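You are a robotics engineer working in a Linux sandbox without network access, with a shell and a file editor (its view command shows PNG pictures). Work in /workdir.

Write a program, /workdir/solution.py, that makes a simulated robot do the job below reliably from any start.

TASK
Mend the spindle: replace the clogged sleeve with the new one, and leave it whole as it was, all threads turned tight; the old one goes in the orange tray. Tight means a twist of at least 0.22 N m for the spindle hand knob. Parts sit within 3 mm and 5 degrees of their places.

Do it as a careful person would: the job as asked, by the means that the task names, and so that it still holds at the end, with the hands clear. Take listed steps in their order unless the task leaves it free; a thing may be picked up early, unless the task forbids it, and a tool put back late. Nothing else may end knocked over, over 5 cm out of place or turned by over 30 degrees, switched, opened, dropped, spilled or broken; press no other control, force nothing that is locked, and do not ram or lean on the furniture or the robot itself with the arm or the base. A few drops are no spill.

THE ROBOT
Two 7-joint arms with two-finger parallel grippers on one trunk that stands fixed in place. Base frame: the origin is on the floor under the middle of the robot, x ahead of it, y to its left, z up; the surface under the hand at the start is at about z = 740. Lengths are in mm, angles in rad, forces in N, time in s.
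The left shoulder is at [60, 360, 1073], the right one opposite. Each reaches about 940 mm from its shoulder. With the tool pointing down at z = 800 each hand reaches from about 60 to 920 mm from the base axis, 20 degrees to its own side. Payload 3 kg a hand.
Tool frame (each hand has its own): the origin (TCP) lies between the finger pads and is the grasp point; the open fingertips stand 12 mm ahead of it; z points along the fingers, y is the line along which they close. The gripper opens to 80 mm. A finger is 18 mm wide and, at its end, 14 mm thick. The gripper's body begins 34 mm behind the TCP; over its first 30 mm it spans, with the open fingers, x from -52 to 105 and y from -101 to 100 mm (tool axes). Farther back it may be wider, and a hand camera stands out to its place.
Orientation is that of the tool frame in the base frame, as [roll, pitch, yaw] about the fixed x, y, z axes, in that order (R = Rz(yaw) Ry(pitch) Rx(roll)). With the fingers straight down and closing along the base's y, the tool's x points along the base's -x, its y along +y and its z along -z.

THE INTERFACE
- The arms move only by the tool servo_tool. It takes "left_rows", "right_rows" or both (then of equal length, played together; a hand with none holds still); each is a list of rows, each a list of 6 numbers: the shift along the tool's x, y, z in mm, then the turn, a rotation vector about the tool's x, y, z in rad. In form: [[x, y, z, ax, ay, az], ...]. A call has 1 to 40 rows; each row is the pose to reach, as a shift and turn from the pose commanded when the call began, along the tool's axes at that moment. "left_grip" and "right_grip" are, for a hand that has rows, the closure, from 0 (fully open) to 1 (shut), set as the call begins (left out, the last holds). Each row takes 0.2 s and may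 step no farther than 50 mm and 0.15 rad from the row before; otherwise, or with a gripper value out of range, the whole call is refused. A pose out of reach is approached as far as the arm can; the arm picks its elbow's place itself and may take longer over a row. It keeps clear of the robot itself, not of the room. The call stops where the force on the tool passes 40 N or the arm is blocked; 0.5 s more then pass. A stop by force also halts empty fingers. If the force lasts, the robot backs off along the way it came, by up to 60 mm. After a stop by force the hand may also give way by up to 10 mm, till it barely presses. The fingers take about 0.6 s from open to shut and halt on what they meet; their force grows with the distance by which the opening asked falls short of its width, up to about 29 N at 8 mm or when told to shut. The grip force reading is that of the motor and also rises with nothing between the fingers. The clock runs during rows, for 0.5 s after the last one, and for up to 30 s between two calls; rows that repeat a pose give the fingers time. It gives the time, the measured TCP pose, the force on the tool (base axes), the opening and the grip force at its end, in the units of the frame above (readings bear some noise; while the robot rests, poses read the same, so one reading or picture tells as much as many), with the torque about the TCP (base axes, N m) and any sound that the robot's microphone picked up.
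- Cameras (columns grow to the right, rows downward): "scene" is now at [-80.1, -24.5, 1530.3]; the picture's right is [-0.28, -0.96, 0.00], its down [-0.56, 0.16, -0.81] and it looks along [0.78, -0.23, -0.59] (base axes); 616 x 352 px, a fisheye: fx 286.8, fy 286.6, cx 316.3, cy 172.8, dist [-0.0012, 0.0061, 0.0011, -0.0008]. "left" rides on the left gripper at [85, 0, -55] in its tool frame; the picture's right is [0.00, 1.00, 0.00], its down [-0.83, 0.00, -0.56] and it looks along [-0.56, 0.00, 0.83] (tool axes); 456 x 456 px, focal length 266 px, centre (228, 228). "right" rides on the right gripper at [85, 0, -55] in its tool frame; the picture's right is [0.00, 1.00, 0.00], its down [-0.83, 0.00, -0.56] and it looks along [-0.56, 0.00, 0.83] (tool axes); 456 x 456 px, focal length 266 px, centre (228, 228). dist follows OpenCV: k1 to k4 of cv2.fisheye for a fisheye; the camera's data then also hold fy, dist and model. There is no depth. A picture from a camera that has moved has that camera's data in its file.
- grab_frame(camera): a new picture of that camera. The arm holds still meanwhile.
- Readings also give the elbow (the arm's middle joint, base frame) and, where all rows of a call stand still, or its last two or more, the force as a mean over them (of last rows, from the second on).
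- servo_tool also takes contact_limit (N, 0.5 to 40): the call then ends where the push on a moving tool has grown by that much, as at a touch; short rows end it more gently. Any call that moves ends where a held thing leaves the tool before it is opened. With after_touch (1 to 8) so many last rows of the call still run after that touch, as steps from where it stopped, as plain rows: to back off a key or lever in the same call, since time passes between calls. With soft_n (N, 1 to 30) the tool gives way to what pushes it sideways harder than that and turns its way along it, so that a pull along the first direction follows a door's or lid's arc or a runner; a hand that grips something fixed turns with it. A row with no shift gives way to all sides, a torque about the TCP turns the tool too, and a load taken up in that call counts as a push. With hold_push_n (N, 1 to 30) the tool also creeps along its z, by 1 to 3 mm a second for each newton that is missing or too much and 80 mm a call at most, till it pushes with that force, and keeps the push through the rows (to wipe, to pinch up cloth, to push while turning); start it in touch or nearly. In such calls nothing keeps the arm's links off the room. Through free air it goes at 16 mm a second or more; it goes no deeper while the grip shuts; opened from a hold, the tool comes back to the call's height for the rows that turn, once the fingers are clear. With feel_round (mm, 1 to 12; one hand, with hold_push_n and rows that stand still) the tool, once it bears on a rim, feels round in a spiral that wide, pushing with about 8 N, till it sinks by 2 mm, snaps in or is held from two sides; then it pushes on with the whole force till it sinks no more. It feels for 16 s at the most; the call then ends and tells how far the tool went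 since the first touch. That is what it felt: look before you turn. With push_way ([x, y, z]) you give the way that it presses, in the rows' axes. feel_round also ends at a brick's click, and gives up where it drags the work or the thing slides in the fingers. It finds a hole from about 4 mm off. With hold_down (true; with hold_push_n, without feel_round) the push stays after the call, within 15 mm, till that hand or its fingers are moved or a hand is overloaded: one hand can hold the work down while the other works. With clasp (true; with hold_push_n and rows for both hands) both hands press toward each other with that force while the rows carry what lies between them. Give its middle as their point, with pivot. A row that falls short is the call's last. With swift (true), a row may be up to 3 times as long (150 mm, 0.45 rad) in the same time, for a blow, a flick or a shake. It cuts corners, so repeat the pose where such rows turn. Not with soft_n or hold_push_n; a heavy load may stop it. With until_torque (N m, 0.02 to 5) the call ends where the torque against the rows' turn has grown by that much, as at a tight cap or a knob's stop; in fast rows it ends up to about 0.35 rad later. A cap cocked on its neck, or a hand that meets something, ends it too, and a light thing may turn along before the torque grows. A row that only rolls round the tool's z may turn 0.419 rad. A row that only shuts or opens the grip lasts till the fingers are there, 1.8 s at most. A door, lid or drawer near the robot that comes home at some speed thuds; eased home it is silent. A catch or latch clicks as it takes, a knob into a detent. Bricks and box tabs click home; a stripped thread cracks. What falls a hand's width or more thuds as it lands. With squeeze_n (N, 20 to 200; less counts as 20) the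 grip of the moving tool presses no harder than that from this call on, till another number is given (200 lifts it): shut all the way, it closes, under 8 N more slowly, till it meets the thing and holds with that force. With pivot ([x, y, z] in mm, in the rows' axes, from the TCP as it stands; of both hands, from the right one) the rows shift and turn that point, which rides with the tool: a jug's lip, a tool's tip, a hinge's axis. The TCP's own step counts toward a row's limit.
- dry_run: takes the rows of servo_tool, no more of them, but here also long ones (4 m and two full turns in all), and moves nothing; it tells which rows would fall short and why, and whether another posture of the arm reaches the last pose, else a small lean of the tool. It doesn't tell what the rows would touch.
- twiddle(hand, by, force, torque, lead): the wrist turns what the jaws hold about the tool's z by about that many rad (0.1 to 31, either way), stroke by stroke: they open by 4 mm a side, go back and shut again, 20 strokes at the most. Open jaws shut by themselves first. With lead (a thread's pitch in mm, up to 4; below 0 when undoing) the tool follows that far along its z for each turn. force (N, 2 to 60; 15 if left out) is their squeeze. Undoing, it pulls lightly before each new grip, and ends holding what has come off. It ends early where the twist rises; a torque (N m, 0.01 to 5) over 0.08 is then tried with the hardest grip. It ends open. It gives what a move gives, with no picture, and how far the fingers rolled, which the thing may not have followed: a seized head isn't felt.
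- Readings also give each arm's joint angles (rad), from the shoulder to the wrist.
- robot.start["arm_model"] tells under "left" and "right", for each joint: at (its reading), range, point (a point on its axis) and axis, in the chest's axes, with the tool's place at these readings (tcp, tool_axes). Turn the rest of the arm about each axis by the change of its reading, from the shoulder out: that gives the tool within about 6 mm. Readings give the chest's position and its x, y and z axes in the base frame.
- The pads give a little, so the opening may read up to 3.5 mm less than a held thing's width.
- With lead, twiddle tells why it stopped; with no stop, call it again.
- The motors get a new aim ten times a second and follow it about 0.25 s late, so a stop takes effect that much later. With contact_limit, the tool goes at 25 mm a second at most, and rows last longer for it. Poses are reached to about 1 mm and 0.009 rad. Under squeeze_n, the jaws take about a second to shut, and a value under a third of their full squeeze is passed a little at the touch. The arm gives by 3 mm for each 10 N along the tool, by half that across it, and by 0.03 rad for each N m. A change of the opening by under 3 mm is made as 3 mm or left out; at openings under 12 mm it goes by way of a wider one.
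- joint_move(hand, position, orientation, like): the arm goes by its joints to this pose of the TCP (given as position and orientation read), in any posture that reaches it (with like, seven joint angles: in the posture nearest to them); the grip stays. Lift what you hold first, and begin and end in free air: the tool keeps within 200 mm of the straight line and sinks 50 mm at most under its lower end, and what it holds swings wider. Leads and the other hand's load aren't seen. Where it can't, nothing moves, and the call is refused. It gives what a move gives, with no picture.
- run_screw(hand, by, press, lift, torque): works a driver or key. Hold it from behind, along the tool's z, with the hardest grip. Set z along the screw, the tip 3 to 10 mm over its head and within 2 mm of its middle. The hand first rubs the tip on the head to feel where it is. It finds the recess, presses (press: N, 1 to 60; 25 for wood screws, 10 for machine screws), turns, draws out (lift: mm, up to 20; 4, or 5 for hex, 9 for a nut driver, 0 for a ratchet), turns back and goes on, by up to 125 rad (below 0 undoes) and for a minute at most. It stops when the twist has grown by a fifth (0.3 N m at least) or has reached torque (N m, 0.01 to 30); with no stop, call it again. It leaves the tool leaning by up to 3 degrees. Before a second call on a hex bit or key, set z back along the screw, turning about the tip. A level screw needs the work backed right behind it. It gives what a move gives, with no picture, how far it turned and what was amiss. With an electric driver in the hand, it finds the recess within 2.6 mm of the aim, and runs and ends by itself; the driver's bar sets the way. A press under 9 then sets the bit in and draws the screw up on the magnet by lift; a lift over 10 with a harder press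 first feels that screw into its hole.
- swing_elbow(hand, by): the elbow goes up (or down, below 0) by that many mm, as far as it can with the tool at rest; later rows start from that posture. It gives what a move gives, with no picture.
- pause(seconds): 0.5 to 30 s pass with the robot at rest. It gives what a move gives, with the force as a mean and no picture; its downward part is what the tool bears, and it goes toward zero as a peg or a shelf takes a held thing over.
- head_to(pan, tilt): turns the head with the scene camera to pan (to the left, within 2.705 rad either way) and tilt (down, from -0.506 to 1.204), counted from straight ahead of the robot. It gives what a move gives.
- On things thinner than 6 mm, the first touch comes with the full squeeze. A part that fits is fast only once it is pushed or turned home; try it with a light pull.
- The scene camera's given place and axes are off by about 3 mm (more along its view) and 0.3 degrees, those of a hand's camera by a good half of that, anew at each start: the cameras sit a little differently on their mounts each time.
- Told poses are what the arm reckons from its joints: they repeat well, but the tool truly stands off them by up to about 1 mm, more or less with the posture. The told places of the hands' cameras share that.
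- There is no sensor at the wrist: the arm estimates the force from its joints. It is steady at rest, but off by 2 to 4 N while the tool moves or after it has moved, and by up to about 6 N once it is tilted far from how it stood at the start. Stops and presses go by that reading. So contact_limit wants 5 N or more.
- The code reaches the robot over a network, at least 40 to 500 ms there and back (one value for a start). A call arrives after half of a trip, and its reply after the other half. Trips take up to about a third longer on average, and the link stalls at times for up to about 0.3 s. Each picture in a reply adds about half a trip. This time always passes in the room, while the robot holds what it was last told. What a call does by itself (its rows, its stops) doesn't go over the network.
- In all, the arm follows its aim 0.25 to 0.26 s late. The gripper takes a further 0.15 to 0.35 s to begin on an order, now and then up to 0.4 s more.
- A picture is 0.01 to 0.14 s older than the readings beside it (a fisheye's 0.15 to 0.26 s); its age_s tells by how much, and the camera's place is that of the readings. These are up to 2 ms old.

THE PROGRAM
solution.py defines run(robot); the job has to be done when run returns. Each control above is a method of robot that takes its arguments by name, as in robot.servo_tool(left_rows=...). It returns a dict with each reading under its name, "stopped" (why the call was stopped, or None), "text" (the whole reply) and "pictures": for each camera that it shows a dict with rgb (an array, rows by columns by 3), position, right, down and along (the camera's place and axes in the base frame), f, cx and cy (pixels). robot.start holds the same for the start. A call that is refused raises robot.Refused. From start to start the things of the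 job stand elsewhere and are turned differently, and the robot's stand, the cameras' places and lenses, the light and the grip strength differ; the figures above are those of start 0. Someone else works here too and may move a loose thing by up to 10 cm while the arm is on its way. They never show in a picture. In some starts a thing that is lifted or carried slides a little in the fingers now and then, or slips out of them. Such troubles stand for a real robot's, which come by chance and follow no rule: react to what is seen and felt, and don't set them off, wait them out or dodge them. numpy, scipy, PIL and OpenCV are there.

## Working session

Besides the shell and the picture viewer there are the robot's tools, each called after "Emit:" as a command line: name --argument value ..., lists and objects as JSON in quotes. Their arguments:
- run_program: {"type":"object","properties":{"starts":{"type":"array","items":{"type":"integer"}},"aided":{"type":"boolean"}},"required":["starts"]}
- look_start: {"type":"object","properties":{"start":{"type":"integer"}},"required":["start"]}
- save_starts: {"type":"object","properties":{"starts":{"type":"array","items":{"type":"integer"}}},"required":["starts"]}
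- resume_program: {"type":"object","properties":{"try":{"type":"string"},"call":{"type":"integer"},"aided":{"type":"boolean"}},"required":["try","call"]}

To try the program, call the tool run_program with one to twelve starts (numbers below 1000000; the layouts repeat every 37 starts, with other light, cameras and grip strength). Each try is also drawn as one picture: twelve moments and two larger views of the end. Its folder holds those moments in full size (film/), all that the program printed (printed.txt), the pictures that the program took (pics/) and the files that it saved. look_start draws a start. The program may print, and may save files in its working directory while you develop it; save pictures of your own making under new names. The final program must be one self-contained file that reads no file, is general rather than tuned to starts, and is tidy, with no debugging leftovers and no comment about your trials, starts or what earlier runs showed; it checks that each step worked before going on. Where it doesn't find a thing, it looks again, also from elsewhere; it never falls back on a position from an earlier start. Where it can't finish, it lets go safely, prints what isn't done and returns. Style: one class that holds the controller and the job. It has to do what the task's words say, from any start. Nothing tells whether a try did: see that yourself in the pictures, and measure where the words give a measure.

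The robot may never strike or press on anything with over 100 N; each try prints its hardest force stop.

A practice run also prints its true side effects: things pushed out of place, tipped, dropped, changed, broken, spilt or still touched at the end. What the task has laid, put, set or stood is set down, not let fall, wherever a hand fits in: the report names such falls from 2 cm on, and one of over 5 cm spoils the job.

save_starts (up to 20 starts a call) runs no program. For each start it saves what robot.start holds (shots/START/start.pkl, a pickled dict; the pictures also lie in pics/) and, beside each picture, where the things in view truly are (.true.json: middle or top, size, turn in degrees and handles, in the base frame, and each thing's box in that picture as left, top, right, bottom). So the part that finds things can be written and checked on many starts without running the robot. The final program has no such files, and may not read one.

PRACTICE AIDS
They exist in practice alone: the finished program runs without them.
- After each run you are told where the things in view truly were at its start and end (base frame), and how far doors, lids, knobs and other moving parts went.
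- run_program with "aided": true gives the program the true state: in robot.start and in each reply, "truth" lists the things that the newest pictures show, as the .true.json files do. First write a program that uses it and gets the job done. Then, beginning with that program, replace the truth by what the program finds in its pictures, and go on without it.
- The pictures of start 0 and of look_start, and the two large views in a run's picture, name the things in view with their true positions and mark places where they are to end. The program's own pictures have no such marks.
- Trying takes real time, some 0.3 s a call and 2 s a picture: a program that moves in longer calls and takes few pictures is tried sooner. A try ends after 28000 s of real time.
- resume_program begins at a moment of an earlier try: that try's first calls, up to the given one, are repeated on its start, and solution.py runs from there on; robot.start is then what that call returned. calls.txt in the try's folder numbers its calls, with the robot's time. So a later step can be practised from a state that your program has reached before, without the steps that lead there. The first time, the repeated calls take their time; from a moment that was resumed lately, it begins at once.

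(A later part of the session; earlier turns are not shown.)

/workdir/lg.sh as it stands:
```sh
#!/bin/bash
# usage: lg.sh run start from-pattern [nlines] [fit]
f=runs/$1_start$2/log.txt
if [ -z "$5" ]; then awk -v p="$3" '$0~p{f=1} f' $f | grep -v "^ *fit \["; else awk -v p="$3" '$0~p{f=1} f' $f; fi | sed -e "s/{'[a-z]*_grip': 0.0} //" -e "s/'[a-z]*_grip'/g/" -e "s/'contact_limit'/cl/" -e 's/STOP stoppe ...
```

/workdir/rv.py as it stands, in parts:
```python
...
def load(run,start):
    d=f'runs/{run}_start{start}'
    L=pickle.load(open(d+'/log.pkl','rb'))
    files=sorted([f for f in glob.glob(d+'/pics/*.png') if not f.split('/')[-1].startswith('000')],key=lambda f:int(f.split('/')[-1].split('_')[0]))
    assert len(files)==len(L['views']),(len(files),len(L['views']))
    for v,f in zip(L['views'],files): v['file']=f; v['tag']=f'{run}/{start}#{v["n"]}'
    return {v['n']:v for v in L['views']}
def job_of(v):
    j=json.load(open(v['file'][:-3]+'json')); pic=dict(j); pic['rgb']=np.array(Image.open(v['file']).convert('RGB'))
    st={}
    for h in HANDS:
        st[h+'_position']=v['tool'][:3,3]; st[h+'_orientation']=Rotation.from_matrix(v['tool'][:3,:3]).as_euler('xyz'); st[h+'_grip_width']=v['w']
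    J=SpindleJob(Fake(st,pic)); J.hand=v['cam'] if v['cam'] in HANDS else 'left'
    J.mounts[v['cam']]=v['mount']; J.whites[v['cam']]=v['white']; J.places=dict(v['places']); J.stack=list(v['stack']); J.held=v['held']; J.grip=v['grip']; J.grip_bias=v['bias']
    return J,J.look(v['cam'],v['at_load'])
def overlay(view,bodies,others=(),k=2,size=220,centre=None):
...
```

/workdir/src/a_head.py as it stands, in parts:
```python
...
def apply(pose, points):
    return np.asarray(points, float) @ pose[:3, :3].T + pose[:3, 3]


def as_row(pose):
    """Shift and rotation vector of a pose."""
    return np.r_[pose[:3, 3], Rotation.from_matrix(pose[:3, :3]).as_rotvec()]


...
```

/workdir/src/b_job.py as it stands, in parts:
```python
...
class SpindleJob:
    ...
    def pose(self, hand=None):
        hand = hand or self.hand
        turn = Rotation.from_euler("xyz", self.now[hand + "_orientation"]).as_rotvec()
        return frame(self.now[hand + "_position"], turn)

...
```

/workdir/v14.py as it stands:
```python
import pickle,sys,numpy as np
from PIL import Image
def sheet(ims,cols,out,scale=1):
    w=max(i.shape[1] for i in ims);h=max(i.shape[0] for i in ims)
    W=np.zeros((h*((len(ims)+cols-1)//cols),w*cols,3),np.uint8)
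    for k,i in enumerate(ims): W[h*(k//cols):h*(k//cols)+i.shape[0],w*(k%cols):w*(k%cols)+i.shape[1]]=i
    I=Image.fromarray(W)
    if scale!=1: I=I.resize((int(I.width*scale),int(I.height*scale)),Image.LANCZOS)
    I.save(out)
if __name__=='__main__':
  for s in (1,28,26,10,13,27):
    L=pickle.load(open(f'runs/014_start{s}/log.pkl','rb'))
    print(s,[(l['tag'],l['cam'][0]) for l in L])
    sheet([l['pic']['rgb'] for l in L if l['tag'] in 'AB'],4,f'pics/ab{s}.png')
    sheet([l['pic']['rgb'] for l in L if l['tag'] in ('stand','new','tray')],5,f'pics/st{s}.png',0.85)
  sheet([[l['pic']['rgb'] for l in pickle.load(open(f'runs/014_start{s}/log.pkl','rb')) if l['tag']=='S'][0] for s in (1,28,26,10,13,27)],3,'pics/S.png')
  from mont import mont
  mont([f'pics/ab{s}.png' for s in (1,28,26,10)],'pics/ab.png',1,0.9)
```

Emit:
run_program --starts '[1,2,10,45,73,100,101,103,104,105,106,107]' --aided true

```text
start 1: the program ran to its end; ended at 638 s after 433 calls; force stops 0; side effects: none; picture: runs/020_start1/film.png
truly, at the start (base frame, mm): sanding spindle stand middle [801.0, -53.0, 800.0], turned 87.0 degrees; new sleeve middle [680.0, -293.0, 775.0], turned 20.0 degrees; top flange middle [801.0, -53.0, 827.0], turned 87.0 degrees; brass spacing collar middle [801.0, -53.0, 842.0], turned 87.0 degrees; spindle hand knob middle [801.0, -53.0, 863.0], turned 87.0 degrees; clogged sleeve middle [801.0, -53.0, 791.0], turned 87.0 degrees; scrap tray top [817.0, 285.0, 744.0], turned 80.0 degrees; spindle leaflet middle [540.0, 26.0, 873.0], turned 91.0 degrees; sleeve board middle [748.0, -268.0, 745.0], turned 94.0 degrees; blue cloth middle [427.0, 408.0, 759.0], its own corners [[473.0, 361.0, 741.0], [516.0, 432.0, 759.0], [334.0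, 451.0, 741.0], [337.0, 307.0, 741.0]], 27% lying open; orange tray middle [817.0, 285.0, 757.0], turned 80.0 degrees
truly, at the end (base frame, mm): sanding spindle stand middle [801.0, -53.0, 800.0], turned 88.0 degrees; new sleeve middle [801.0, -52.0, 791.0], turned 150.0 degrees; top flange middle [801.0, -52.0, 827.0], turned 141.0 degrees; spindle hand knob middle [801.0, -53.0, 863.0], turned -71.0 degrees; clogged sleeve middle [820.0, 284.0, 771.0], turned -120.0 degrees; scrap tray top [817.0, 285.0, 744.0], turned 80.0 degrees; blue cloth middle [427.0, 408.0, 759.0], its own corners [[473.0, 361.0, 741.0], [516.0, 432.0, 759.0], [334.0, 451.0, 741.0], [337.0, 307.0, 741.0]], 27% lying open
The new sleeve is on, the knob is tight and the old sleeve is in the tray.
cpu 24

start 2: the program ran to its end; ended at 785 s after 462 calls; force stops 0; side effects: none; picture: runs/020_start2/film.png
truly, at the start (base frame, mm): sanding spindle stand middle [592.0, -48.0, 800.0], turned -140.0 degrees; new sleeve middle [674.0, 287.0, 773.0], turned 124.0 degrees; top flange middle [592.0, -48.0, 827.0], turned -140.0 degrees; brass spacing collar middle [592.0, -48.0, 842.0], turned -140.0 degrees; spindle hand knob middle [592.0, -48.0, 863.0], turned -140.0 degrees; clogged sleeve middle [592.0, -48.0, 791.0], turned -140.0 degrees; scrap tray top [604.0, -359.0, 744.0], turned -75.0 degrees; orange tray middle [604.0, -359.0, 757.0], turned -75.0 degrees; sleeve board middle [600.0, 240.0, 745.0], turned -90.0 degrees
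truly, at the end (base frame, mm): sanding spindle stand middle [592.0, -48.0, 800.0], turned -140.0 degrees; new sleeve middle [592.0, -48.0, 791.0], turned 108.0 degrees; top flange middle [592.0, -48.0, 827.0], turned 129.0 degrees; spindle hand knob middle [592.0, -48.0, 863.0], turned 52.0 degrees; clogged sleeve middle [606.0, -360.0, 771.0], turned -170.0 degrees; scrap tray top [604.0, -359.0, 744.0], turned -75.0 degrees
Trouble: the jaws did not get the flange.
The new sleeve is on, the knob is tight and the old sleeve is in the tray.
cpu 21

start 10: the program ran to its end; ended at 765 s after 485 calls; force stops 0; side effects: none; picture: runs/020_start10/film.png
truly, at the start (base frame, mm): sanding spindle stand middle [465.0, -10.0, 800.0], turned -131.0 degrees; new sleeve middle [673.0, 268.0, 774.0], turned 37.0 degrees; top flange middle [465.0, -10.0, 827.0], turned -131.0 degrees; brass spacing collar middle [465.0, -10.0, 842.0], turned -131.0 degrees; spindle hand knob middle [465.0, -10.0, 863.0], turned -131.0 degrees; clogged sleeve middle [465.0, -10.0, 791.0], turned -131.0 degrees; scrap tray top [557.0, -356.0, 744.0], turned -120.0 degrees; sleeve board middle [606.0, 224.0, 745.0], turned -92.0 degrees; orange tray middle [557.0, -356.0, 757.0], turned -120.0 degrees; spindle leaflet middle [865.0, 26.0, 873.0], turned -78.0 degrees
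truly, at the end (base frame, mm): sanding spindle stand middle [465.0, -10.0, 800.0], turned -131.0 degrees; new sleeve middle [465.0, -10.0, 791.0], turned -26.0 degrees; top flange middle [465.0, -11.0, 827.0], turned -67.0 degrees; brass spacing collar middle [466.0, -11.0, 842.0], turned -109.0 degrees; spindle hand knob middle [465.0, -10.0, 863.0], turned 63.0 degrees; clogged sleeve middle [561.0, -354.0, 771.0], turned -150.0 degrees; scrap tray top [557.0, -356.0, 744.0], turned -120.0 degrees
Stopping: the old sleeve was not found. Not done: confirm scrapped old sleeve
cpu 25

start 45: the program ran to its end; ended at 905 s after 492 calls; force stops 0; side effects: none; picture: runs/020_start45/film.png
truly, at the start (base frame, mm): sanding spindle stand middle [703.0, 72.0, 800.0], turned 74.0 degrees; new sleeve middle [677.0, -170.0, 778.0], turned 89.0 degrees; top flange middle [703.0, 72.0, 827.0], turned 74.0 degrees; brass spacing collar middle [703.0, 72.0, 842.0], turned 74.0 degrees; spindle hand knob middle [703.0, 72.0, 863.0], turned 74.0 degrees; clogged sleeve middle [703.0, 72.0, 791.0], turned 74.0 degrees; scrap tray top [701.0, 329.0, 744.0], turned 114.0 degrees; spindle leaflet middle [436.0, 147.0, 873.0], turned 102.0 degrees; orange tray middle [701.0, 329.0, 757.0], turned 114.0 degrees; blue cloth middle [377.0, 508.0, 759.0], its own corners [[423.0, 461.0, 741.0], [466.0, 532.0, 759.0], [284.0, 551.0, 741.0], [287.0, 407.0, 741.0]], 27% lying open; sleeve board middle [677.0, -170.0, 745.0], turned 89.0 degrees
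truly, at the end (base frame, mm): sanding spindle stand middle [703.0, 72.0, 800.0], turned 73.0 degrees; new sleeve middle [704.0, 72.0, 791.0], turned -137.0 degrees; top flange middle [703.0, 72.0, 827.0], turned 83.0 degrees; spindle hand knob middle [703.0, 72.0, 863.0], turned -93.0 degrees; clogged sleeve middle [700.0, 329.0, 771.0], turned 120.0 degrees; scrap tray top [701.0, 329.0, 744.0], turned 114.0 degrees; blue cloth middle [377.0, 508.0, 759.0], its own corners [[423.0, 461.0, 741.0], [466.0, 532.0, 759.0], [284.0, 551.0, 741.0], [287.0, 407.0, 741.0]], 27% lying open
Stopping: the old sleeve was not found. Not done: confirm scrapped old sleeve
cpu 32

start 73: the program ran to its end; ended at 591 s after 431 calls; force stops 0; side effects: none; picture: runs/020_start73/film.png
truly, at the start (base frame, mm): sanding spindle stand middle [630.0, 76.0, 800.0], turned -89.0 degrees; new sleeve middle [700.0, 240.0, 778.0], turned -90.0 degrees; top flange middle [630.0, 76.0, 827.0], turned -89.0 degrees; brass spacing collar middle [630.0, 76.0, 842.0], turned -89.0 degrees; spindle hand knob middle [630.0, 76.0, 863.0], turned -89.0 degrees; clogged sleeve middle [630.0, 76.0, 791.0], turned -89.0 degrees; scrap tray top [645.0, -289.0, 744.0], turned -101.0 degrees; sleeve board middle [700.0, 240.0, 745.0], turned -90.0 degrees; orange tray middle [645.0, -289.0, 757.0], turned -101.0 degrees
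truly, at the end (base frame, mm): sanding spindle stand middle [630.0, 76.0, 800.0], turned -89.0 degrees; new sleeve middle [630.0, 76.0, 791.0], turned -45.0 degrees; top flange middle [630.0, 76.0, 827.0], turned -97.0 degrees; brass spacing collar middle [629.0, 77.0, 842.0], turned -105.0 degrees; spindle hand knob middle [630.0, 76.0, 863.0], turned 89.0 degrees; clogged sleeve middle [651.0, -288.0, 771.0], turned -135.0 degrees; scrap tray top [645.0, -289.0, 744.0], turned -101.0 degrees
The new sleeve is on, the knob is tight and the old sleeve is in the tray.
cpu 18

start 100: the program ran to its end; ended at 710 s after 447 calls; force stops 0; side effects: none; picture: runs/020_start100/film.png
truly, at the start (base frame, mm): sanding spindle stand middle [812.0, 119.0, 800.0], turned 136.0 degrees; new sleeve middle [729.0, -174.0, 773.0], turned 77.0 degrees; top flange middle [812.0, 119.0, 827.0], turned 136.0 degrees; brass spacing collar middle [812.0, 119.0, 842.0], turned 136.0 degrees; spindle hand knob middle [812.0, 119.0, 863.0], turned 136.0 degrees; clogged sleeve middle [812.0, 119.0, 791.0], turned 136.0 degrees; scrap tray top [820.0, 364.0, 744.0], turned 91.0 degrees; spindle leaflet middle [515.0, 105.0, 873.0], turned 95.0 degrees; sleeve board middle [791.0, -233.0, 745.0], turned 96.0 degrees; blue cloth middle [477.0, 458.0, 759.0], its own corners [[523.0, 411.0, 741.0], [566.0, 482.0, 759.0], [384.0, 501.0, 741.0], [387.0, 357.0, 741.0]], 27% lying open
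truly, at the end (base frame, mm): sanding spindle stand middle [812.0, 119.0, 800.0], turned 136.0 degrees; new sleeve middle [812.0, 119.0, 791.0], turned -42.0 degrees; top flange middle [813.0, 119.0, 827.0], turned 156.0 degrees; brass spacing collar middle [812.0, 119.0, 842.0], turned 150.0 degrees; spindle hand knob middle [686.0, 171.0, 753.0], turned 172.0 degrees; clogged sleeve middle [824.0, 359.0, 771.0], turned 155.0 degrees; scrap tray top [820.0, 364.0, 744.0], turned 91.0 degrees; blue cloth middle [477.0, 458.0, 759.0], its own corners [[523.0, 411.0, 741.0], [566.0, 482.0, 759.0], [384.0, 501.0, 741.0], [387.0, 357.0, 741.0]], 27% lying open
Trouble: the new sleeve is not where it was.
Trouble: the flange is not where it was.
Trouble: the knob is not on the shaft.
Trouble: the knob cannot be reached.
Trouble: the knob cannot be reached.
Trouble: the knob cannot be reached.
Trouble: the knob cannot be reached.
Trouble: the knob cannot be reached.
Stopping: the knob could not be dealt with. Not done: fasten knob, confirm scrapped old sleeve
cpu 36

start 101: the program ran to its end; ended at 714 s after 446 calls; force stops 0; side effects: none; picture: runs/020_start101/film.png
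truly, at the start (base frame, mm): sanding spindle stand middle [605.0, -35.0, 800.0], turned -60.0 degrees; new sleeve middle [722.0, 319.0, 774.0], turned 155.0 degrees; top flange middle [605.0, -35.0, 827.0], turned -60.0 degrees; brass spacing collar middle [605.0, -35.0, 842.0], turned -60.0 degrees; spindle hand knob middle [605.0, -35.0, 863.0], turned -60.0 degrees; clogged sleeve middle [605.0, -35.0, 791.0], turned -60.0 degrees; scrap tray top [572.0, -270.0, 744.0], turned -88.0 degrees; orange tray middle [572.0, -270.0, 757.0], turned -88.0 degrees; sleeve board middle [650.0, 290.0, 745.0], turned -90.0 degrees; spindle leaflet middle [885.0, 94.0, 873.0], turned -91.0 degrees
truly, at the end (base frame, mm): sanding spindle stand middle [605.0, -35.0, 800.0], turned -60.0 degrees; new sleeve middle [605.0, -35.0, 791.0], turned 53.0 degrees; top flange middle [606.0, -35.0, 827.0], turned -45.0 degrees; brass spacing collar middle [605.0, -35.0, 842.0], turned -75.0 degrees; spindle hand knob middle [605.0, -35.0, 863.0], turned 117.0 degrees; clogged sleeve middle [576.0, -270.0, 771.0], turned -85.0 degrees; scrap tray top [572.0, -270.0, 744.0], turned -88.0 degrees
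Trouble: the new sleeve is not where it was.
The new sleeve is on, the knob is tight and the old sleeve is in the tray.
cpu 20

start 103: the program ran to its end; ended at 601 s after 438 calls; force stops 0; side effects: none; picture: runs/020_start103/film.png
truly, at the start (base frame, mm): sanding spindle stand middle [609.0, 81.0, 800.0], turned -145.0 degrees; new sleeve middle [726.0, 321.0, 774.0], turned -100.0 degrees; top flange middle [609.0, 81.0, 827.0], turned -145.0 degrees; brass spacing collar middle [609.0, 81.0, 842.0], turned -145.0 degrees; spindle hand knob middle [609.0, 81.0, 863.0], turned -145.0 degrees; clogged sleeve middle [609.0, 81.0, 791.0], turned -145.0 degrees; scrap tray top [613.0, -290.0, 744.0], turned -84.0 degrees; sleeve board middle [650.0, 290.0, 745.0], turned -90.0 degrees; orange tray middle [613.0, -290.0, 757.0], turned -84.0 degrees
truly, at the end (base frame, mm): sanding spindle stand middle [608.0, 81.0, 800.0], turned -146.0 degrees; new sleeve middle [608.0, 80.0, 791.0], turned -70.0 degrees; top flange middle [608.0, 80.0, 827.0], turned -144.0 degrees; brass spacing collar middle [607.0, 80.0, 842.0], turned -136.0 degrees; spindle hand knob middle [608.0, 81.0, 863.0], turned 22.0 degrees; clogged sleeve middle [611.0, -290.0, 771.0], turned 96.0 degrees; scrap tray top [613.0, -290.0, 744.0], turned -84.0 degrees
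The new sleeve is on, the knob is tight and the old sleeve is in the tray.
cpu 18

start 104: the program ran to its end; ended at 566 s after 422 calls; force stops 0; side effects: none; picture: runs/020_start104/film.png
truly, at the start (base frame, mm): sanding spindle stand middle [617.0, -69.0, 800.0], turned -128.0 degrees; new sleeve middle [701.0, 223.0, 778.0], turned -88.0 degrees; top flange middle [617.0, -69.0, 827.0], turned -128.0 degrees; brass spacing collar middle [617.0, -69.0, 842.0], turned -128.0 degrees; spindle hand knob middle [617.0, -69.0, 863.0], turned -128.0 degrees; clogged sleeve middle [617.0, -69.0, 791.0], turned -128.0 degrees; scrap tray top [680.0, -275.0, 744.0], turned -74.0 degrees; orange tray middle [680.0, -275.0, 757.0], turned -74.0 degrees; sleeve board middle [701.0, 223.0, 745.0], turned -88.0 degrees
truly, at the end (base frame, mm): sanding spindle stand middle [616.0, -69.0, 800.0], turned -128.0 degrees; new sleeve middle [616.0, -69.0, 791.0], turned 137.0 degrees; top flange middle [617.0, -69.0, 827.0], turned -127.0 degrees; spindle hand knob middle [616.0, -69.0, 863.0], turned 49.0 degrees; clogged sleeve middle [681.0, -274.0, 771.0], turned -169.0 degrees; scrap tray top [680.0, -275.0, 744.0], turned -74.0 degrees
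The new sleeve is on, the knob is tight and the old sleeve is in the tray.
cpu 19

start 105: the program ran to its end; ended at 810 s after 539 calls; force stops 0; side effects: none; picture: runs/020_start105/film.png
truly, at the start (base frame, mm): sanding spindle stand middle [757.0, 71.0, 800.0], turned 64.0 degrees; new sleeve middle [723.0, -262.0, 778.0], turned 87.0 degrees; top flange middle [757.0, 71.0, 827.0], turned 64.0 degrees; brass spacing collar middle [757.0, 71.0, 842.0], turned 64.0 degrees; spindle hand knob middle [757.0, 71.0, 863.0], turned 64.0 degrees; clogged sleeve middle [757.0, 71.0, 791.0], turned 64.0 degrees; scrap tray top [796.0, 282.0, 744.0], turned 121.0 degrees; spindle leaflet middle [507.0, -2.0, 873.0], turned 85.0 degrees; blue cloth middle [427.0, 408.0, 759.0], its own corners [[473.0, 361.0, 741.0], [516.0, 432.0, 759.0], [334.0, 451.0, 741.0], [337.0, 307.0, 741.0]], 27% lying open; sleeve board middle [723.0, -262.0, 745.0], turned 87.0 degrees
truly, at the end (base frame, mm): sanding spindle stand middle [756.0, 71.0, 800.0], turned 64.0 degrees; new sleeve middle [756.0, 72.0, 791.0], turned 58.0 degrees; top flange middle [756.0, 72.0, 827.0], turned 6.0 degrees; spindle hand knob middle [756.0, 71.0, 863.0], turned -94.0 degrees; clogged sleeve middle [795.0, 278.0, 771.0], turned 55.0 degrees; scrap tray top [796.0, 282.0, 744.0], turned 121.0 degrees; blue cloth middle [427.0, 408.0, 759.0], its own corners [[473.0, 361.0, 741.0], [516.0, 432.0, 759.0], [334.0, 451.0, 741.0], [337.0, 307.0, 741.0]], 27% lying open
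Trouble: the flange is not where it was.
The new sleeve is on, the knob is tight and the old sleeve is in the tray.
cpu 34

start 106: the program ran to its end; ended at 174 s after 93 calls; force stops 0; side effects: none; picture: runs/020_start106/film.png
truly, at the start (base frame, mm): sanding spindle stand middle [755.0, 66.0, 800.0], turned 95.0 degrees; new sleeve middle [630.0, -267.0, 773.0], turned -10.0 degrees; top flange middle [755.0, 66.0, 827.0], turned 95.0 degrees; brass spacing collar middle [755.0, 66.0, 842.0], turned 95.0 degrees; spindle hand knob middle [755.0, 66.0, 863.0], turned 95.0 degrees; clogged sleeve middle [755.0, 66.0, 791.0], turned 95.0 degrees; scrap tray top [724.0, 348.0, 744.0], turned 96.0 degrees; sleeve board middle [693.0, -214.0, 745.0], turned 82.0 degrees; spindle leaflet middle [432.0, 56.0, 873.0], turned 79.0 degrees; blue cloth middle [377.0, 458.0, 759.0], its own corners [[423.0, 411.0, 741.0], [466.0, 482.0, 759.0], [284.0, 501.0, 741.0], [287.0, 357.0, 741.0]], 27% lying open; orange tray middle [724.0, 348.0, 757.0], turned 96.0 degrees
truly, at the end (base frame, mm): sanding spindle stand middle [755.0, 66.0, 800.0], turned 95.0 degrees; new sleeve middle [630.0, -267.0, 773.0], turned -10.0 degrees; top flange middle [755.0, 66.0, 827.0], turned 95.0 degrees; spindle hand knob middle [755.0, 66.0, 863.0], turned 95.0 degrees; clogged sleeve middle [755.0, 66.0, 791.0], turned 95.0 degrees; scrap tray top [724.0, 348.0, 744.0], turned 96.0 degrees; blue cloth middle [377.0, 458.0, 759.0], its own corners [[423.0, 411.0, 741.0], [466.0, 482.0, 759.0], [284.0, 501.0, 741.0], [287.0, 357.0, 741.0]], 27% lying open
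Stopping: the new sleeve was not found. Not done: remove knob, remove collar, remove flange, scrap old sleeve, mount new sleeve, mount flange, mount collar, fasten knob, confirm scrapped old sleeve
cpu 7

start 107: the program ran to its end; ended at 647 s after 449 calls; force stops 0; side effects: none; picture: runs/020_start107/film.png
truly, at the start (base frame, mm): sanding spindle stand middle [768.0, -15.0, 800.0], turned 70.0 degrees; new sleeve middle [628.0, -347.0, 774.0], turned 167.0 degrees; top flange middle [768.0, -15.0, 827.0], turned 70.0 degrees; brass spacing collar middle [768.0, -15.0, 842.0], turned 70.0 degrees; spindle hand knob middle [768.0, -15.0, 863.0], turned 70.0 degrees; clogged sleeve middle [768.0, -15.0, 791.0], turned 70.0 degrees; scrap tray top [768.0, 225.0, 744.0], turned 88.0 degrees; spindle leaflet middle [446.0, -40.0, 873.0], turned 82.0 degrees; blue cloth middle [377.0, 358.0, 759.0], its own corners [[423.0, 311.0, 741.0], [466.0, 382.0, 759.0], [284.0, 401.0, 741.0], [287.0, 257.0, 741.0]], 27% lying open; sleeve board middle [700.0, -340.0, 745.0], turned 90.0 degrees; orange tray middle [768.0, 225.0, 757.0], turned 88.0 degrees
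truly, at the end (base frame, mm): sanding spindle stand middle [768.0, -15.0, 800.0], turned 70.0 degrees; new sleeve middle [769.0, -16.0, 791.0], turned -72.0 degrees; top flange middle [768.0, -15.0, 827.0], turned 96.0 degrees; spindle hand knob middle [768.0, -15.0, 863.0], turned -72.0 degrees; clogged sleeve middle [770.0, 219.0, 771.0], turned -180.0 degrees; scrap tray top [768.0, 225.0, 744.0], turned 88.0 degrees; blue cloth middle [377.0, 358.0, 759.0], its own corners [[423.0, 311.0, 741.0], [466.0, 382.0, 759.0], [284.0, 401.0, 741.0], [287.0, 257.0, 741.0]], 27% lying open
Trouble: the flange left the fingers.
Trouble: the collar left the fingers.
The new sleeve is on, the knob is tight and the old sleeve is in the tray.
cpu 24
```

```bash
cd /workdir && echo "== 106"; W=200 ./lg.sh 020 106 "search_part" 60 fit | grep -v -E "^(#[0-9]+ t|> travel)" | head -40; echo "== 10"; W=200 ./lg.sh 020 10 "confirm_scrapped" 80 fit | grep -v -E "^(#[0-9]+ t|> travel)" | head -24
```

```text
== 106
> search_part new sleeve 
> locate new sleeve [ 635.  -255.   767.5] 
> views_of [ 635.  -255.   767.5] 
#42 look right  stand e[-0.7  0.3  0. ] tilt0 yaw95.0;
#44 look right  stand e[-0.7  0.3  0. ] tilt0 yaw95.0;
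< views_of (view,view)
fit ['new sleeve'] q 0.76 [ 0.69 -0.19  0.81  0.   -1.82  0.  ] 
fit ['new sleeve'] q 0.51 [-0.58 -1.07 -2.17 -3.69  0.86 -0.  ] 
fit ['new sleeve'] q 0.49 [-0.03  0.05 -0.7  -0.32 -0.38  0.  ] 
fit ['new sleeve'] q 0.35 [ 0.55  1.91  2.52  4.04 -2.47  0.  ] 
fit ['new sleeve'] q 0.38 [ 0.01 -1.36  0.69 -5.59 -1.84  0.  ] 
fit ['new sleeve'] q 0.58 [ 3.44  3.53 -4.82  7.22 -7.67  0.  ] 
< locate False
> views_of [ 635.  -255.   767.5] 300 
#46 look right  stand e[-0.7  0.3  0. ] tilt0 yaw95.0;
#48 look right  stand e[-0.7  0.3  0. ] tilt0 yaw95.0;
< views_of (view,view)
> likely_places new sleeve (view,view) 3 [[False False False ... False False False]
[False False False ... False False False]
[False False False ... False False False]
...
[False False False ... False False False]
[False False False ... False False False]
[False False False ... False False False]] 
< likely_places ()
> survey ((600,200,0.00),(640,200,3.14)) 
#50 look right  stand e[-0.7  0.3  0. ] tilt0 yaw95.0;
#53 look right  stand e[-0.7  0.3  0. ] tilt0 yaw95.0;
#57 look left  stand e[-0.7  0.3  0. ] tilt0 yaw95.0;
#60 look left  stand e[-0.7  0.3  0. ] tilt0 yaw95.0;
#64 look scene  stand e[-0.7  0.3  0. ] tilt0 yaw95.0;
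< survey (view,view,view,view)
== 10
> confirm_scrapped old sleeve 
> search_tray 
> views_of [ 560. -355.  740.] 300 
#422 look right  stand e[ 0.7 -0.3  0. ] tilt0 yaw-131.0;
#424 look right  stand e[ 0.7 -0.3  0. ] tilt0 yaw-131.0;
< views_of (view,view)
> likely_places tray (view,view) 1 [[False False False ... False False False]
[False False False ... False False False]
[False False False ... False False False]
...
[False False False ... False False False]
[False False False ... False False False]
[False False False ... False False False]] 
< likely_places [1 holds]
> search_part old sleeve 
> locate old sleeve [ 560.95 -354.27  771.73] 
> views_of [ 560.95 -354.27  771.73] 
#426 look right  stand e[ 0.7 -0.3  0. ] tilt0 yaw-131.0;
#428 look right  stand e[ 0.7 -0.3  0. ] tilt0 yaw-131.0;
< views_of (view,view)
fit ['old sleeve'] q 0.80 [-1.15 -0.99  3.92  0.03 -0.16  0.  ] 
fit ['old sleeve'] q 0.80 [ 3.46  1.3  -7.99  0.03 -0.15  0.  ] 
fit ['old sleeve'] q 0.43 [ 0.86  0.09 -0.16  0.48 -3.2   0.  ] 
fit ['old sleeve'] q 0.42 [-0.89  0.73 -3.09  0.6  -0.6  -0.  ] 
```

```bash
cd /workdir && grep -n "^ *!" runs/020_start100/log.txt | cut -c1-110 | head -20;  W=190 ./lg.sh 020 100 "start_thread" 75 fit | tail -52
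```

```text
606:        ! sight_part RuntimeError('the new sleeve is not where it was')
607:      ! set_down RuntimeError('the new sleeve is not where it was')
608:    ! put_aside RuntimeError('the new sleeve is not where it was')
609:  ! fetch RuntimeError('the new sleeve is not where it was')
610:! mount RuntimeError('the new sleeve is not where it was')
761:        ! sight_part RuntimeError('the flange is not where it was')
762:      ! grasp RuntimeError('the flange is not where it was')
763:    ! take RuntimeError('the flange is not where it was')
764:  ! fetch RuntimeError('the flange is not where it was')
765:! mount RuntimeError('the flange is not where it was')
1180:    ! regrip_knob RuntimeError('the knob is not on the shaft')
1181:  ! tighten RuntimeError('the knob is not on the shaft')
1182:! fasten RuntimeError('the knob is not on the shaft')
1252:      ! grasp RuntimeError('the knob cannot be reached')
1253:    ! take RuntimeError('the knob cannot be reached')
1254:  ! fetch RuntimeError('the knob cannot be reached')
1255:! fasten RuntimeError('the knob cannot be reached')
1293:      ! grasp RuntimeError('the knob cannot be reached')
1294:    ! take RuntimeError('the knob cannot be reached')
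1295:  ! fetch RuntimeError('the knob cannot be reached')
#375 t601 l 2r  [812.8, 120.2, 886.7] tw 2.65 F [0.2, 0.7, 0.0] Tz 0.07 w 36.9 30.3  
#376 t602 l 1r  [813.0, 120.7, 885.8] tw 2.65 F [-0.2, 0.4, 0.7] Tz 0.06 w 36.9 29.7  
#377 t603 l 1r  [813.0, 120.7, 885.7] tw 2.64 F [0.6, 0.8, 0.7] Tz 0.08 w 36.9 30.4  
#378 t604 l 1r  [812.8, 119.4, 885.5] tw 2.64 F [0.6, 1.5, 0.7] Tz 0.04 w 36.9 29.8  
#379 t605 l 1r  [812.3, 120.4, 886.3] tw 2.65 F [-0.4, 1.4, -0.4] Tz -0.06 w 36.9 30.1  
#380 look left  stand e[ 0.6 -0.   0. ] tilt0 yaw136.0; knob e[ 0.3 -1.8  1.8] tilt5 yaw-1.0;
fit ['knob'] q 0.61 [-0.01  0.09  0.07  0.01 -0.    0.  ] 
fit ['knob'] q 0.14 [ 0.    0.01  0.73  0.   -0.   -0.  ] 
fit ['knob'] q 0.14 [-0.   -0.02 -1.2  -0.    0.    0.  ] 
fit ['knob'] q 0.16 [ 0.   -0.01  1.39 -0.   -0.   -0.  ] 
fit ['knob'] q 0.63 [-0.36  0.17  0.31  0.01  0.26  0.  ] 
fit ['knob'] q 0.21 [ 0.51  0.05 -0.13  0.   -3.42 -0.  ] 
fit ['knob'] q 0.52 [-0.48  0.08  2.33  0.    3.87  0.  ] 
fit ['knob'] q 0.23 [ 0.72  0.16  0.92  0.   -3.32  0.  ] 
fit ['knob'] q 0.42 [2.06 0.11 0.41 0.   6.8  0.  ] 
< sight_load (0.67,T[-0.6  0.3 22.6][ 0.   -0.01 -1.  ])
< check_load False
#381 look left  stand e[ 0.6 -0.   0. ] tilt0 yaw136.0; knob e[ 0.3 -1.8  1.8] tilt5 yaw-1.0;
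fit ['stand', 'new sleeve', 'flange', 'collar'] q 0.60 [ 0.16  0.04  0.    0.    0.   -0.  ] 
< sight_spindle 0.17
#382 t607 l 1r  [812.4, 120.4, 886.3] tw 2.65 F [-0.3, 1.3, -0.8] Tz -0.06 w 36.9 30.0  
#383 t608 l 1r  [813.0, 120.3, 885.4] tw 2.65 F [-0.3, 0.2, 1.1] Tz 0.0 w 36.9 29.8  
#384 t609 l 1r  [813.1, 120.2, 886.6] tw 2.64 F [-0.2, 0.3, 0.2] Tz -0.04 w 36.9 30.2  
#385 t610 l 1r  [812.7, 120.4, 885.3] tw 2.64 F [-0.7, 0.7, 1.1] Tz 0.01 w 36.9 29.9  
#386 t611 l 1r  [813.0, 120.1, 886.5] tw 2.65 F [-0.1, 1.0, -0.2] Tz 0.04 w 36.9 29.8  
< bring_over_shaft -0.02
#387 t613 l 9r {cl: 6} [812.7, 120.1, 883.2] tw 2.65 F [-0.1, 0.9, 1.2] Tz 0.12 w 36.9 30.3 STOP8 touch
#388 t615 l pause {'seconds': 0.8} [812.7, 120.1, 883.2] tw 2.65 F [-0.2, 1.0, 1.0] Tz 0.12 w 36.9 30.0  
#389 t616 l 1r  [812.8, 120.0, 883.2] tw 2.65 F [-1.5, 1.2, 5.4] Tz 0.09 w 36.9 30.5  
> turn_knob -5.30 0.14 
#390 t624 l 38r  [813.1, 120.8, 883.2] tw -2.64 F [-0.7, 2.3, 5.5] Tz 0.0 w 36.9 30.1  
< turn_knob True
#391 t625 l 1r  [812.1, 120.0, 882.9] tw -2.64 F [-0.5, 1.7, 2.4] Tz -0.02 w 36.9 29.6  
> comes_free 
#392 t626 l 2r  [811.7, 120.0, 884.6] tw -2.64 F [-0.4, 1.5, -1.3] Tz -0.08 w 36.9 29.6  
#393 t628 l 2r  [812.0, 120.0, 883.2] tw -2.64 F [-1.0, 1.9, 2.7] Tz 0.02 w 36.9 30.0  
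< comes_free False
> tighten 
> regrip_knob 2.65 
#394 t629 l 1r {g: 0.24} [812.0, 120.1, 882.0] tw -2.64 F [-0.8, 1.0, 0.2] Tz 0.03 w 60.9 0.0  heard: thud
#395 t633 l 14r  [811.5, 119.7, 880.8] tw 2.59 F [0.5, -0.3, -0.8] Tz -0.02 w 60.9 0.1  
#396 look left  stand e[0.8 0.  0. ] tilt0 yaw136.0; knob e[126.8 -52.  122.7] tilt180 yaw172.0;
fit ['stand', 'new sleeve', 'flange', 'collar'] q 0.59 [-0.08  0.09  0.    0.    0.   -0.  ] 
< sight_spindle 0.12
> sight_mounted knob view 
fit ['knob'] q 0.26 [-0.04  0.02 -0.26  0.    0.    2.21] 
! regrip_knob RuntimeError('the knob is not on the shaft')
! tighten RuntimeError('the knob is not on the shaft')
! fasten RuntimeError('the knob is not on the shaft')
> recover knob 
> back_off 
#397 t635 l 1r [811.9, 119.7, 882.1] tw 2.59 F [0.2, -0.9, -0.2] Tz -0.1 w 79.8 0.1  
```

```bash
cd /workdir && W=170 ./lg.sh 020 100 "> fasten" 42 fit | grep -v "q 0.[123]"; grep "look" runs/020_start100/log.txt | grep "knob e" | awk '{for(i=1;i<=NF;i++) if($i=="knob"){print $1,$(i+1),$(i+2),$(i+3),$(i+4),$(i+5),$(i+6)}}' | head -30 | tr '\n' '|'
```

```text
> fasten knob 
> fetch knob left [1 holds] 
> take left knob [1 holds] 
> grasp left knob [1 holds] 
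> travel T[739.8 220.2 817.5][ 0.  0. -1.] 
#355 t574 l 4r [739.7, 219.0, 835.4] tw -0.58 F [-0.5, 0.8, 0.0] Tz -0.19 w 80.1 0.0  
#356 t575 l 1r [739.5, 220.5, 817.8] tw -0.58 F [0.1, 0.6, 1.5] Tz -0.03 w 80.1 0.1  
#357 look left  stand e[ 0.8 -0.1  0. ] tilt0 yaw136.0;
fit ['knob'] q 0.68 [ 0.11 -0.1   0.    0.    0.    0.14] 
< sight_part 0.15
#358 t577 l 3r {g: 0.24} [739.1, 220.5, 787.3] tw -0.58 F [-1.1, 1.4, 2.3] Tz 0.12 w 60.9 0.0  
#359 t579 l 6r {cl: 9} [738.3, 220.5, 762.4] tw -0.58 F [1.1, 0.8, 2.1] Tz 0.11 w 60.9 0.2  
#360 t580 l 1r  [738.5, 220.5, 762.8] tw -0.58 F [1.0, 0.9, 2.1] Tz 0.11 w 60.9 0.1  
#361 t581 l 1r  [739.3, 220.4, 762.7] tw -0.58 F [0.2, 1.0, 0.6] Tz 0.01 w 60.9 0.0  
#362 t582 l 1r  [740.3, 220.6, 762.8] tw -0.58 F [-0.3, 0.7, 0.1] Tz -0.01 w 60.9 0.0  
#363 t583 l 1r  [739.1, 219.5, 761.8] tw -0.58 F [0.4, 1.8, 0.5] Tz 0.03 w 60.9 0.0  
#364 t584 l 1r  [740.3, 220.6, 762.8] tw -0.58 F [-0.4, 0.5, 1.4] Tz 0.01 w 60.9 0.1  
#365 t586 l 1r {'squeeze_n': 200, g: 1.0} [740.3, 220.6, 762.7] tw -0.58 F [-0.3, 0.5, 1.4] Tz -0.01 w 36.9 30.1  
> measure_grip knob True 
#366 look left  stand e[ 0.8 -0.1  0. ] tilt0 yaw136.0; knob e[ 0.3  0.3 -0.5] tilt0 yaw-180.0;
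fit ['knob'] q 0.48 [-0.09  0.05  0.    0.    0.    0.  ] 
fit ['knob'] q 0.47 [ 0.6   0.09 -0.47  0.01 -1.83  0.  ] 
fit ['knob'] q 0.47 [ 0.6   0.09 -0.47  0.01 -1.83  0.  ] 
fit ['knob'] q 0.52 [2.12 0.13 1.28 0.01 3.87 0.  ] 
fit ['knob'] q 0.43 [ 2.23  0.42  0.91  0.01 10.16  0.  ] 
< sight_load (0.51,T[-3.9  0.2 24.3][ 0.08 -0.01 -1.  ])
#367 t588 l 6r  [740.1, 220.6, 787.3] tw -0.58 F [-1.0, 0.4, -2.0] Tz -0.14 w 36.9 29.8  
> start_thread 
> bring_over_shaft 2.65 
#368 look left  stand e[ 0.8 -0.1  0. ] tilt0 yaw136.0; knob e[0.  0.4 0.1] tilt0 yaw-180.0;
fit ['knob'] q 0.45 [0.01 0.   0.05 0.   0.   0.  ] 
fit ['knob'] q 0.45 [ 0.01 -0.    4.    0.    0.    0.  ] 
fit ['knob'] q 0.05 [ 0.   -0.01  0.5  -0.   -0.    0.  ] 
fit ['knob'] q 0.09 [-0.    0.02 -0.92  0.    0.   -0.  ] 
fit ['knob'] q 0.73 [-1.35  0.08  1.89  0.01  4.55  0.  ] 
< sight_load (0.73,T[-0.7  0.2 22.7][ 0.   -0.01 -1.  ])
< check_load True
#24 e[-2. -4. -0.5] tilt0 yaw136.0; |#26 e[ 1.6 2.1 -0.5] tilt0 yaw136.0;|#28 e[ 1.6 2.1 -0.5] tilt0 yaw136.0;|#30 e[ 1.6 2.1 -0.5] tilt0 yaw136.0;|#33 e[ 1.6 2.1 -0.5] tilt0 yaw136.0;|#35 e[ 1.6 2.1 -0.5] tilt0 yaw136.0;|#37 e[ 1.6 2.1 -0.5] tilt0 yaw136.0;|#40 e[ 1.6 2.1 -0.5] tilt0 yaw136.0;|#57 e[ 0.6 0. -0.2] tilt0 yaw136.0;|#120 e[ 0.4 -0.1 -0. ] tilt0|#122 e[0.3 0.1 0.6] tilt0 yaw-1.0; |#127 e[0.7 0.1 0.8] tilt0 yaw180.0; |#128 e[ 0.7 -0.9 0.8] tilt0 yaw180.0;|#366 e[ 0.3 0.3 -0.5] tilt0 yaw-180.0;|#368 e[0. 0.4 0.1] tilt0 yaw-180.0; |#373 e[-0.3 -1.9 1. ] tilt5 yaw-1.0;|#374 e[-0.3 -1.9 1. ] tilt5 yaw-1.0;|#380 e[ 0.3 -1.8 1.8] tilt5 yaw-1.0;|#381 e[ 0.3 -1.8 1.8] tilt5 yaw-1.0;|#396 e[126.8 -52. 122.7] tilt180 yaw172.0; |#400 e[126.7 -51.9 109.5] tilt180 yaw172.0; |#416 e[126.5 -52.4 109.5] tilt180 yaw172.0; |#424 e[126.6 -51.8 109.5] tilt180 yaw172.0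; |#432 e[126.6 -52.1 109.5] tilt180 yaw172.0; |#440 e[126.9 -52.2 109.5] tilt180 yaw172.0; |
```

```bash
cd /workdir && cat > t12.py <<'EOF'
from rv import *
V=load('020',100); ims=[]
for n in (366,368,373):
    J,v=job_of(V[n]); ims.append(overlay(v,[('knob',J.pose()@V[366]['grip'])],k=2,size=230))
V=load('020',106)
for n in (42,44):
    J,v=job_of(V[n]); ims.append(cv2.resize(np.array(Image.open(V[n]['file']).convert('RGB')),(460,460)))
V=load('020',10); J,v=job_of(V[426]); ims.append(cv2.resize(np.array(Image.open(V[426]['file']).convert('RGB')),(460,460)))
sheet(ims,3,'pics/o.png',0.8)
EOF
python t12.py
```

```text
(no output)
```

View /workdir/pics/o.png

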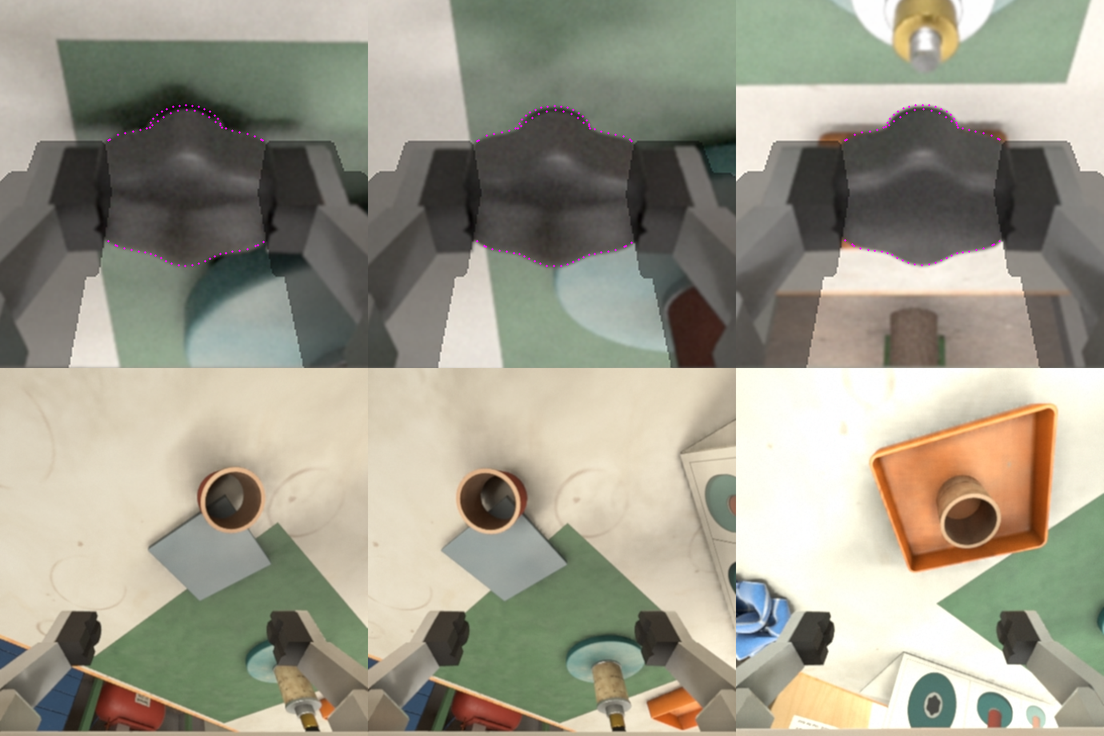

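```bash
cd /workdir && cat > t13.py <<'EOF'
from rv import *
import collections
R=collections.defaultdict(list)
for s in (1,2,10,45,73,100,101,103,104,105,107):
    V=load('020',s); last=None
    for n,v in V.items():
        if not v['at_load'] or v['bias'] is None: continue
        b=as_row(v['bias']); key=(v['held'],tuple(np.round(b,3)))
        if key==last or not np.any(np.abs(b)>1e-6): continue
        last=key
        c=apply(v['grip'],[0,0,0]); d=apply(v['bias'],c)-c
        R[v['held']].append('%d:(%.1f %.1f %.1f|%.1f)'%(s,*d,np.degrees(b[4])))
for k in R: print(k,' '.join(R[k]))
EOF
python t13.py; for s in 1 2 10 45 73 100 101 103 104 105 107; do echo -n "$s: "; grep -B14 "check_load True" runs/020_start$s/log.txt | grep look | sed -e 's/stand e[^;]*;//' -e 's/ yaw[^;]*;//g' -e 's/look [a-z]*//' -e 's/  */ /g' | tr '\n' '|' | cut -c1-330; echo; done
```

```text
knob 1:(-0.0 -0.1 -0.3|-0.3) 1:(0.2 -0.0 -0.2|-0.1) 2:(0.1 0.2 0.2|0.3) 2:(0.1 -0.0 -0.0|0.1) 10:(-0.6 -0.1 -0.2|0.4) 10:(0.2 -0.1 -0.2|-0.3) 45:(-0.1 0.1 -0.1|0.4) 45:(0.1 0.0 -0.0|0.1) 73:(0.3 0.7 -0.6|0.2) 73:(0.4 0.0 -0.4|-0.3) 100:(0.5 -0.1 0.0|0.7) 100:(-3.8 0.1 1.6|-4.7) 101:(0.5 -0.1 -0.1|0.4) 101:(-0.2 -0.0 0.1|-0.2) 103:(-0.1 -0.3 -0.1|0.3) 103:(-0.0 0.0 -0.1|-0.4) 104:(0.2 -0.1 -0.2|0.5) 104:(0.1 -0.1 -0.2|-0.5) 105:(0.4 -0.1 -0.0|0.9) 105:(0.1 -0.0 -0.0|0.3) 107:(0.1 0.7 -0.1|0.4) 107:(-0.1 -0.0 0.1|-0.1)
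collar 1:(-0.4 -0.0 0.3|-0.5) 1:(-0.0 0.0 0.2|1.3) 2:(0.7 -0.0 -0.3|1.5) 2:(-0.4 -0.0 0.4|0.8) 10:(0.3 0.0 -0.6|-1.2) 10:(-0.7 -0.1 0.4|-1.1) 45:(0.8 -0.0 -0.4|1.1) 45:(-0.0 0.0 0.1|0.3) 73:(0.4 0.0 -0.1|1.2) 73:(0.1 0.0 0.0|1.5) 100:(0.6 -0.0 -0.3|0.9) 100:(-0.5 -0.0 0.3|-0.8) 101:(0.6 0.0 -0.3|0.9) 101:(0.1 -0.0 0.0|1.5) 103:(1.1 0.0 -0.6|1.1) 103:(0.2 0.1 0.0|1.4) 104:(0.7 0.0 -0.3|1.0) 104:(-0.6 0.0 0.4|1.4) 105:(0.3 -0.0 0.1|1.2) 105:(-0.8 0.0 0.5|0.4) 107:(0.3 0.0 -0.5|-0.7) 107:(-0.5 0.0 0.3|-0.5) 107:(-0.7 -0.0 0.5|-0.6)
flange 1:(-0.5 -0.0 0.5|-0.3) 1:(-0.8 -0.0 0.7|-0.4) 2:(-0.7 -0.0 0.6|-0.4) 2:(-0.0 -0.0 0.2|0.6) 10:(-1.2 0.1 1.3|-0.4) 10:(-0.7 -0.1 0.5|-0.7) 45:(-0.3 0.0 0.3|-0.0) 45:(-0.0 0.0 0.1|0.4) 73:(-0.8 0.0 1.1|-0.3) 73:(0.7 -0.1 -0.3|1.5) 100:(-0.6 0.0 0.8|0.2) 100:(-0.5 -0.0 0.4|-0.5) 101:(-0.1 0.0 0.5|0.9) 101:(-0.5 0.0 0.4|-0.1) 103:(-0.9 0.0 0.8|-0.6) 103:(-0.8 -0.0 0.7|-0.1) 104:(-0.5 -0.0 0.7|0.3) 104:(0.6 0.0 -0.1|2.0) 105:(-0.2 -0.0 0.7|1.1) 105:(-1.3 -0.3 0.8|-1.6) 105:(0.0 0.0 0.3|1.0) 107:(0.2 -0.1 -0.4|-0.5) 107:(-0.6 -0.0 0.5|-0.2)
old sleeve 1:(-0.1 0.0 -0.0|-0.1) 1:(-0.5 0.0 0.4|-0.1) 1:(0.6 0.0 -0.4|0.1) 2:(0.1 -0.0 0.0|0.1) 10:(-0.1 -0.0 -0.3|-0.4) 45:(-0.1 0.0 0.1|0.1) 73:(0.3 0.0 -0.3|-0.1) 73:(-1.5 -0.3 1.2|-0.1) 100:(0.2 0.0 -0.3|-0.2) 101:(-0.3 0.0 0.1|-0.1) 103:(0.2 -0.0 -0.1|0.0) 104:(0.1 -0.0 -0.2|-0.1) 105:(-0.1 -0.0 0.0|-0.1) 107:(0.1 -0.0 -0.3|-0.2) 107:(0.6 0.1 -0.7|-0.0)
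new sleeve 2:(-0.2 -0.0 0.1|0.0) 10:(-0.3 0.0 0.2|-0.0) 45:(-0.3 -0.0 0.3|0.1) 100:(0.0 0.0 -0.0|0.0) 101:(0.5 0.0 -0.6|-0.1) 105:(-0.0 -0.1 -0.2|-0.2) 105:(0.1 -0.0 -0.1|-0.1) 105:(-0.0 -0.0 0.0|0.0)
1:  #125 new sleeve e[ 0.3 -0. -0.4] tilt22 knob e[-0.3 -0. 2. ] tilt0| #126 new sleeve e[ 0.3 -0. -0.4] tilt22 knob e[-0.3 -0. 2. ] tilt0| #191 old sleeve e[ 0.2 -0.5 3. ] tilt1 new sleeve e[ 0.3 -0. -0.4] tilt22| #192 old sleeve e[0.2 0.5 3. ] tilt1 new sleeve e[ 0.3 -0. -0.4] tilt22|

2:  #174 new sleeve e[-1.5 -0.7 -0.7] tilt15 flange e[-0.2 -0.9 -0.8] tilt0|

10:  #135 new sleeve e[ 1.8 -1.3 -1.9] tilt17 collar e[-0.4 0.4 -0.7] tilt0| #294 collar e[-0.4 0.4 0.1] tilt0|

45:  #153 new sleeve e[ 2.8 2.9 -0. ] tilt0 collar e[-1.3 -1.1 -0.4] tilt0| #154 new sleeve e[ 2.8 2.9 -0. ] tilt0 collar e[-1.3 -1.1 -0.4] tilt0| #194 old sleeve e[0.2 0.3 1.5] tilt0 new sleeve e[ 2.8 2.9 -0. ] tilt0| #195 old sleeve e[0.2 0.3 0.5] tilt0 new sleeve e[ 2.8 2.9 -0. ] tilt0|

73:  #146 collar e[-0. -0.6 0.1] tilt0| #147 collar e[-0. -0.6 0.1] tilt0| #193 old sleeve e[0.3 0.2 0.5] tilt0| #194 old sleeve e[0.3 0.2 0.5] tilt0|

100:  #169 new sleeve e[ 1.2 0.5 -3.8] tilt15 flange e[ 1.3 -0.1 1.4] tilt0| #189 old sleeve e[0.9 0.1 0.1] tilt0 new sleeve e[ 1.2 0.5 -3.8] tilt15| #190 old sleeve e[0.9 0.1 0.1] tilt0 new sleeve e[ 1.2 0.5 -3.8] tilt15| #306 flange e[1. 0.7 1.1] tilt0| #328 collar e[ 1. 0.6 -0.3] tilt0| #368 knob e[0. 0.4 0.1] tilt0|

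101: 
103:  #341 knob e[-1.1 0.2 -0.3] tilt0|

104:  #334 knob e[-0.6 -0.3 0.4] tilt0|

105:  #200 old sleeve e[0.6 0.5 0.2] tilt0| #201 old sleeve e[0.6 0.5 0.2] tilt0| #351 flange e[ 0.6 -2. 0.7] tilt1| #352 flange e[ 0.6 -2. 0.7] tilt1|

107:  #128 new sleeve e[-0.2 -0. 0.6] tilt19 knob e[0.6 0.4 2.2] tilt0| #129 new sleeve e[-0.2 -0. 0.6] tilt19 knob e[0.6 0.4 2.2] tilt0| #146 new sleeve e[-0.2 -0. 0.6] tilt19 collar e[ 0.4 0. -0.5] tilt0| #188 old sleeve e[ 0.8 -0.2 0.2] tilt0 new sleeve e[-0.2 -0. 0.6] tilt19| #214 old sleeve e[ 0. 0.4 -1.1] tilt0 new sleeve e[-0.
```

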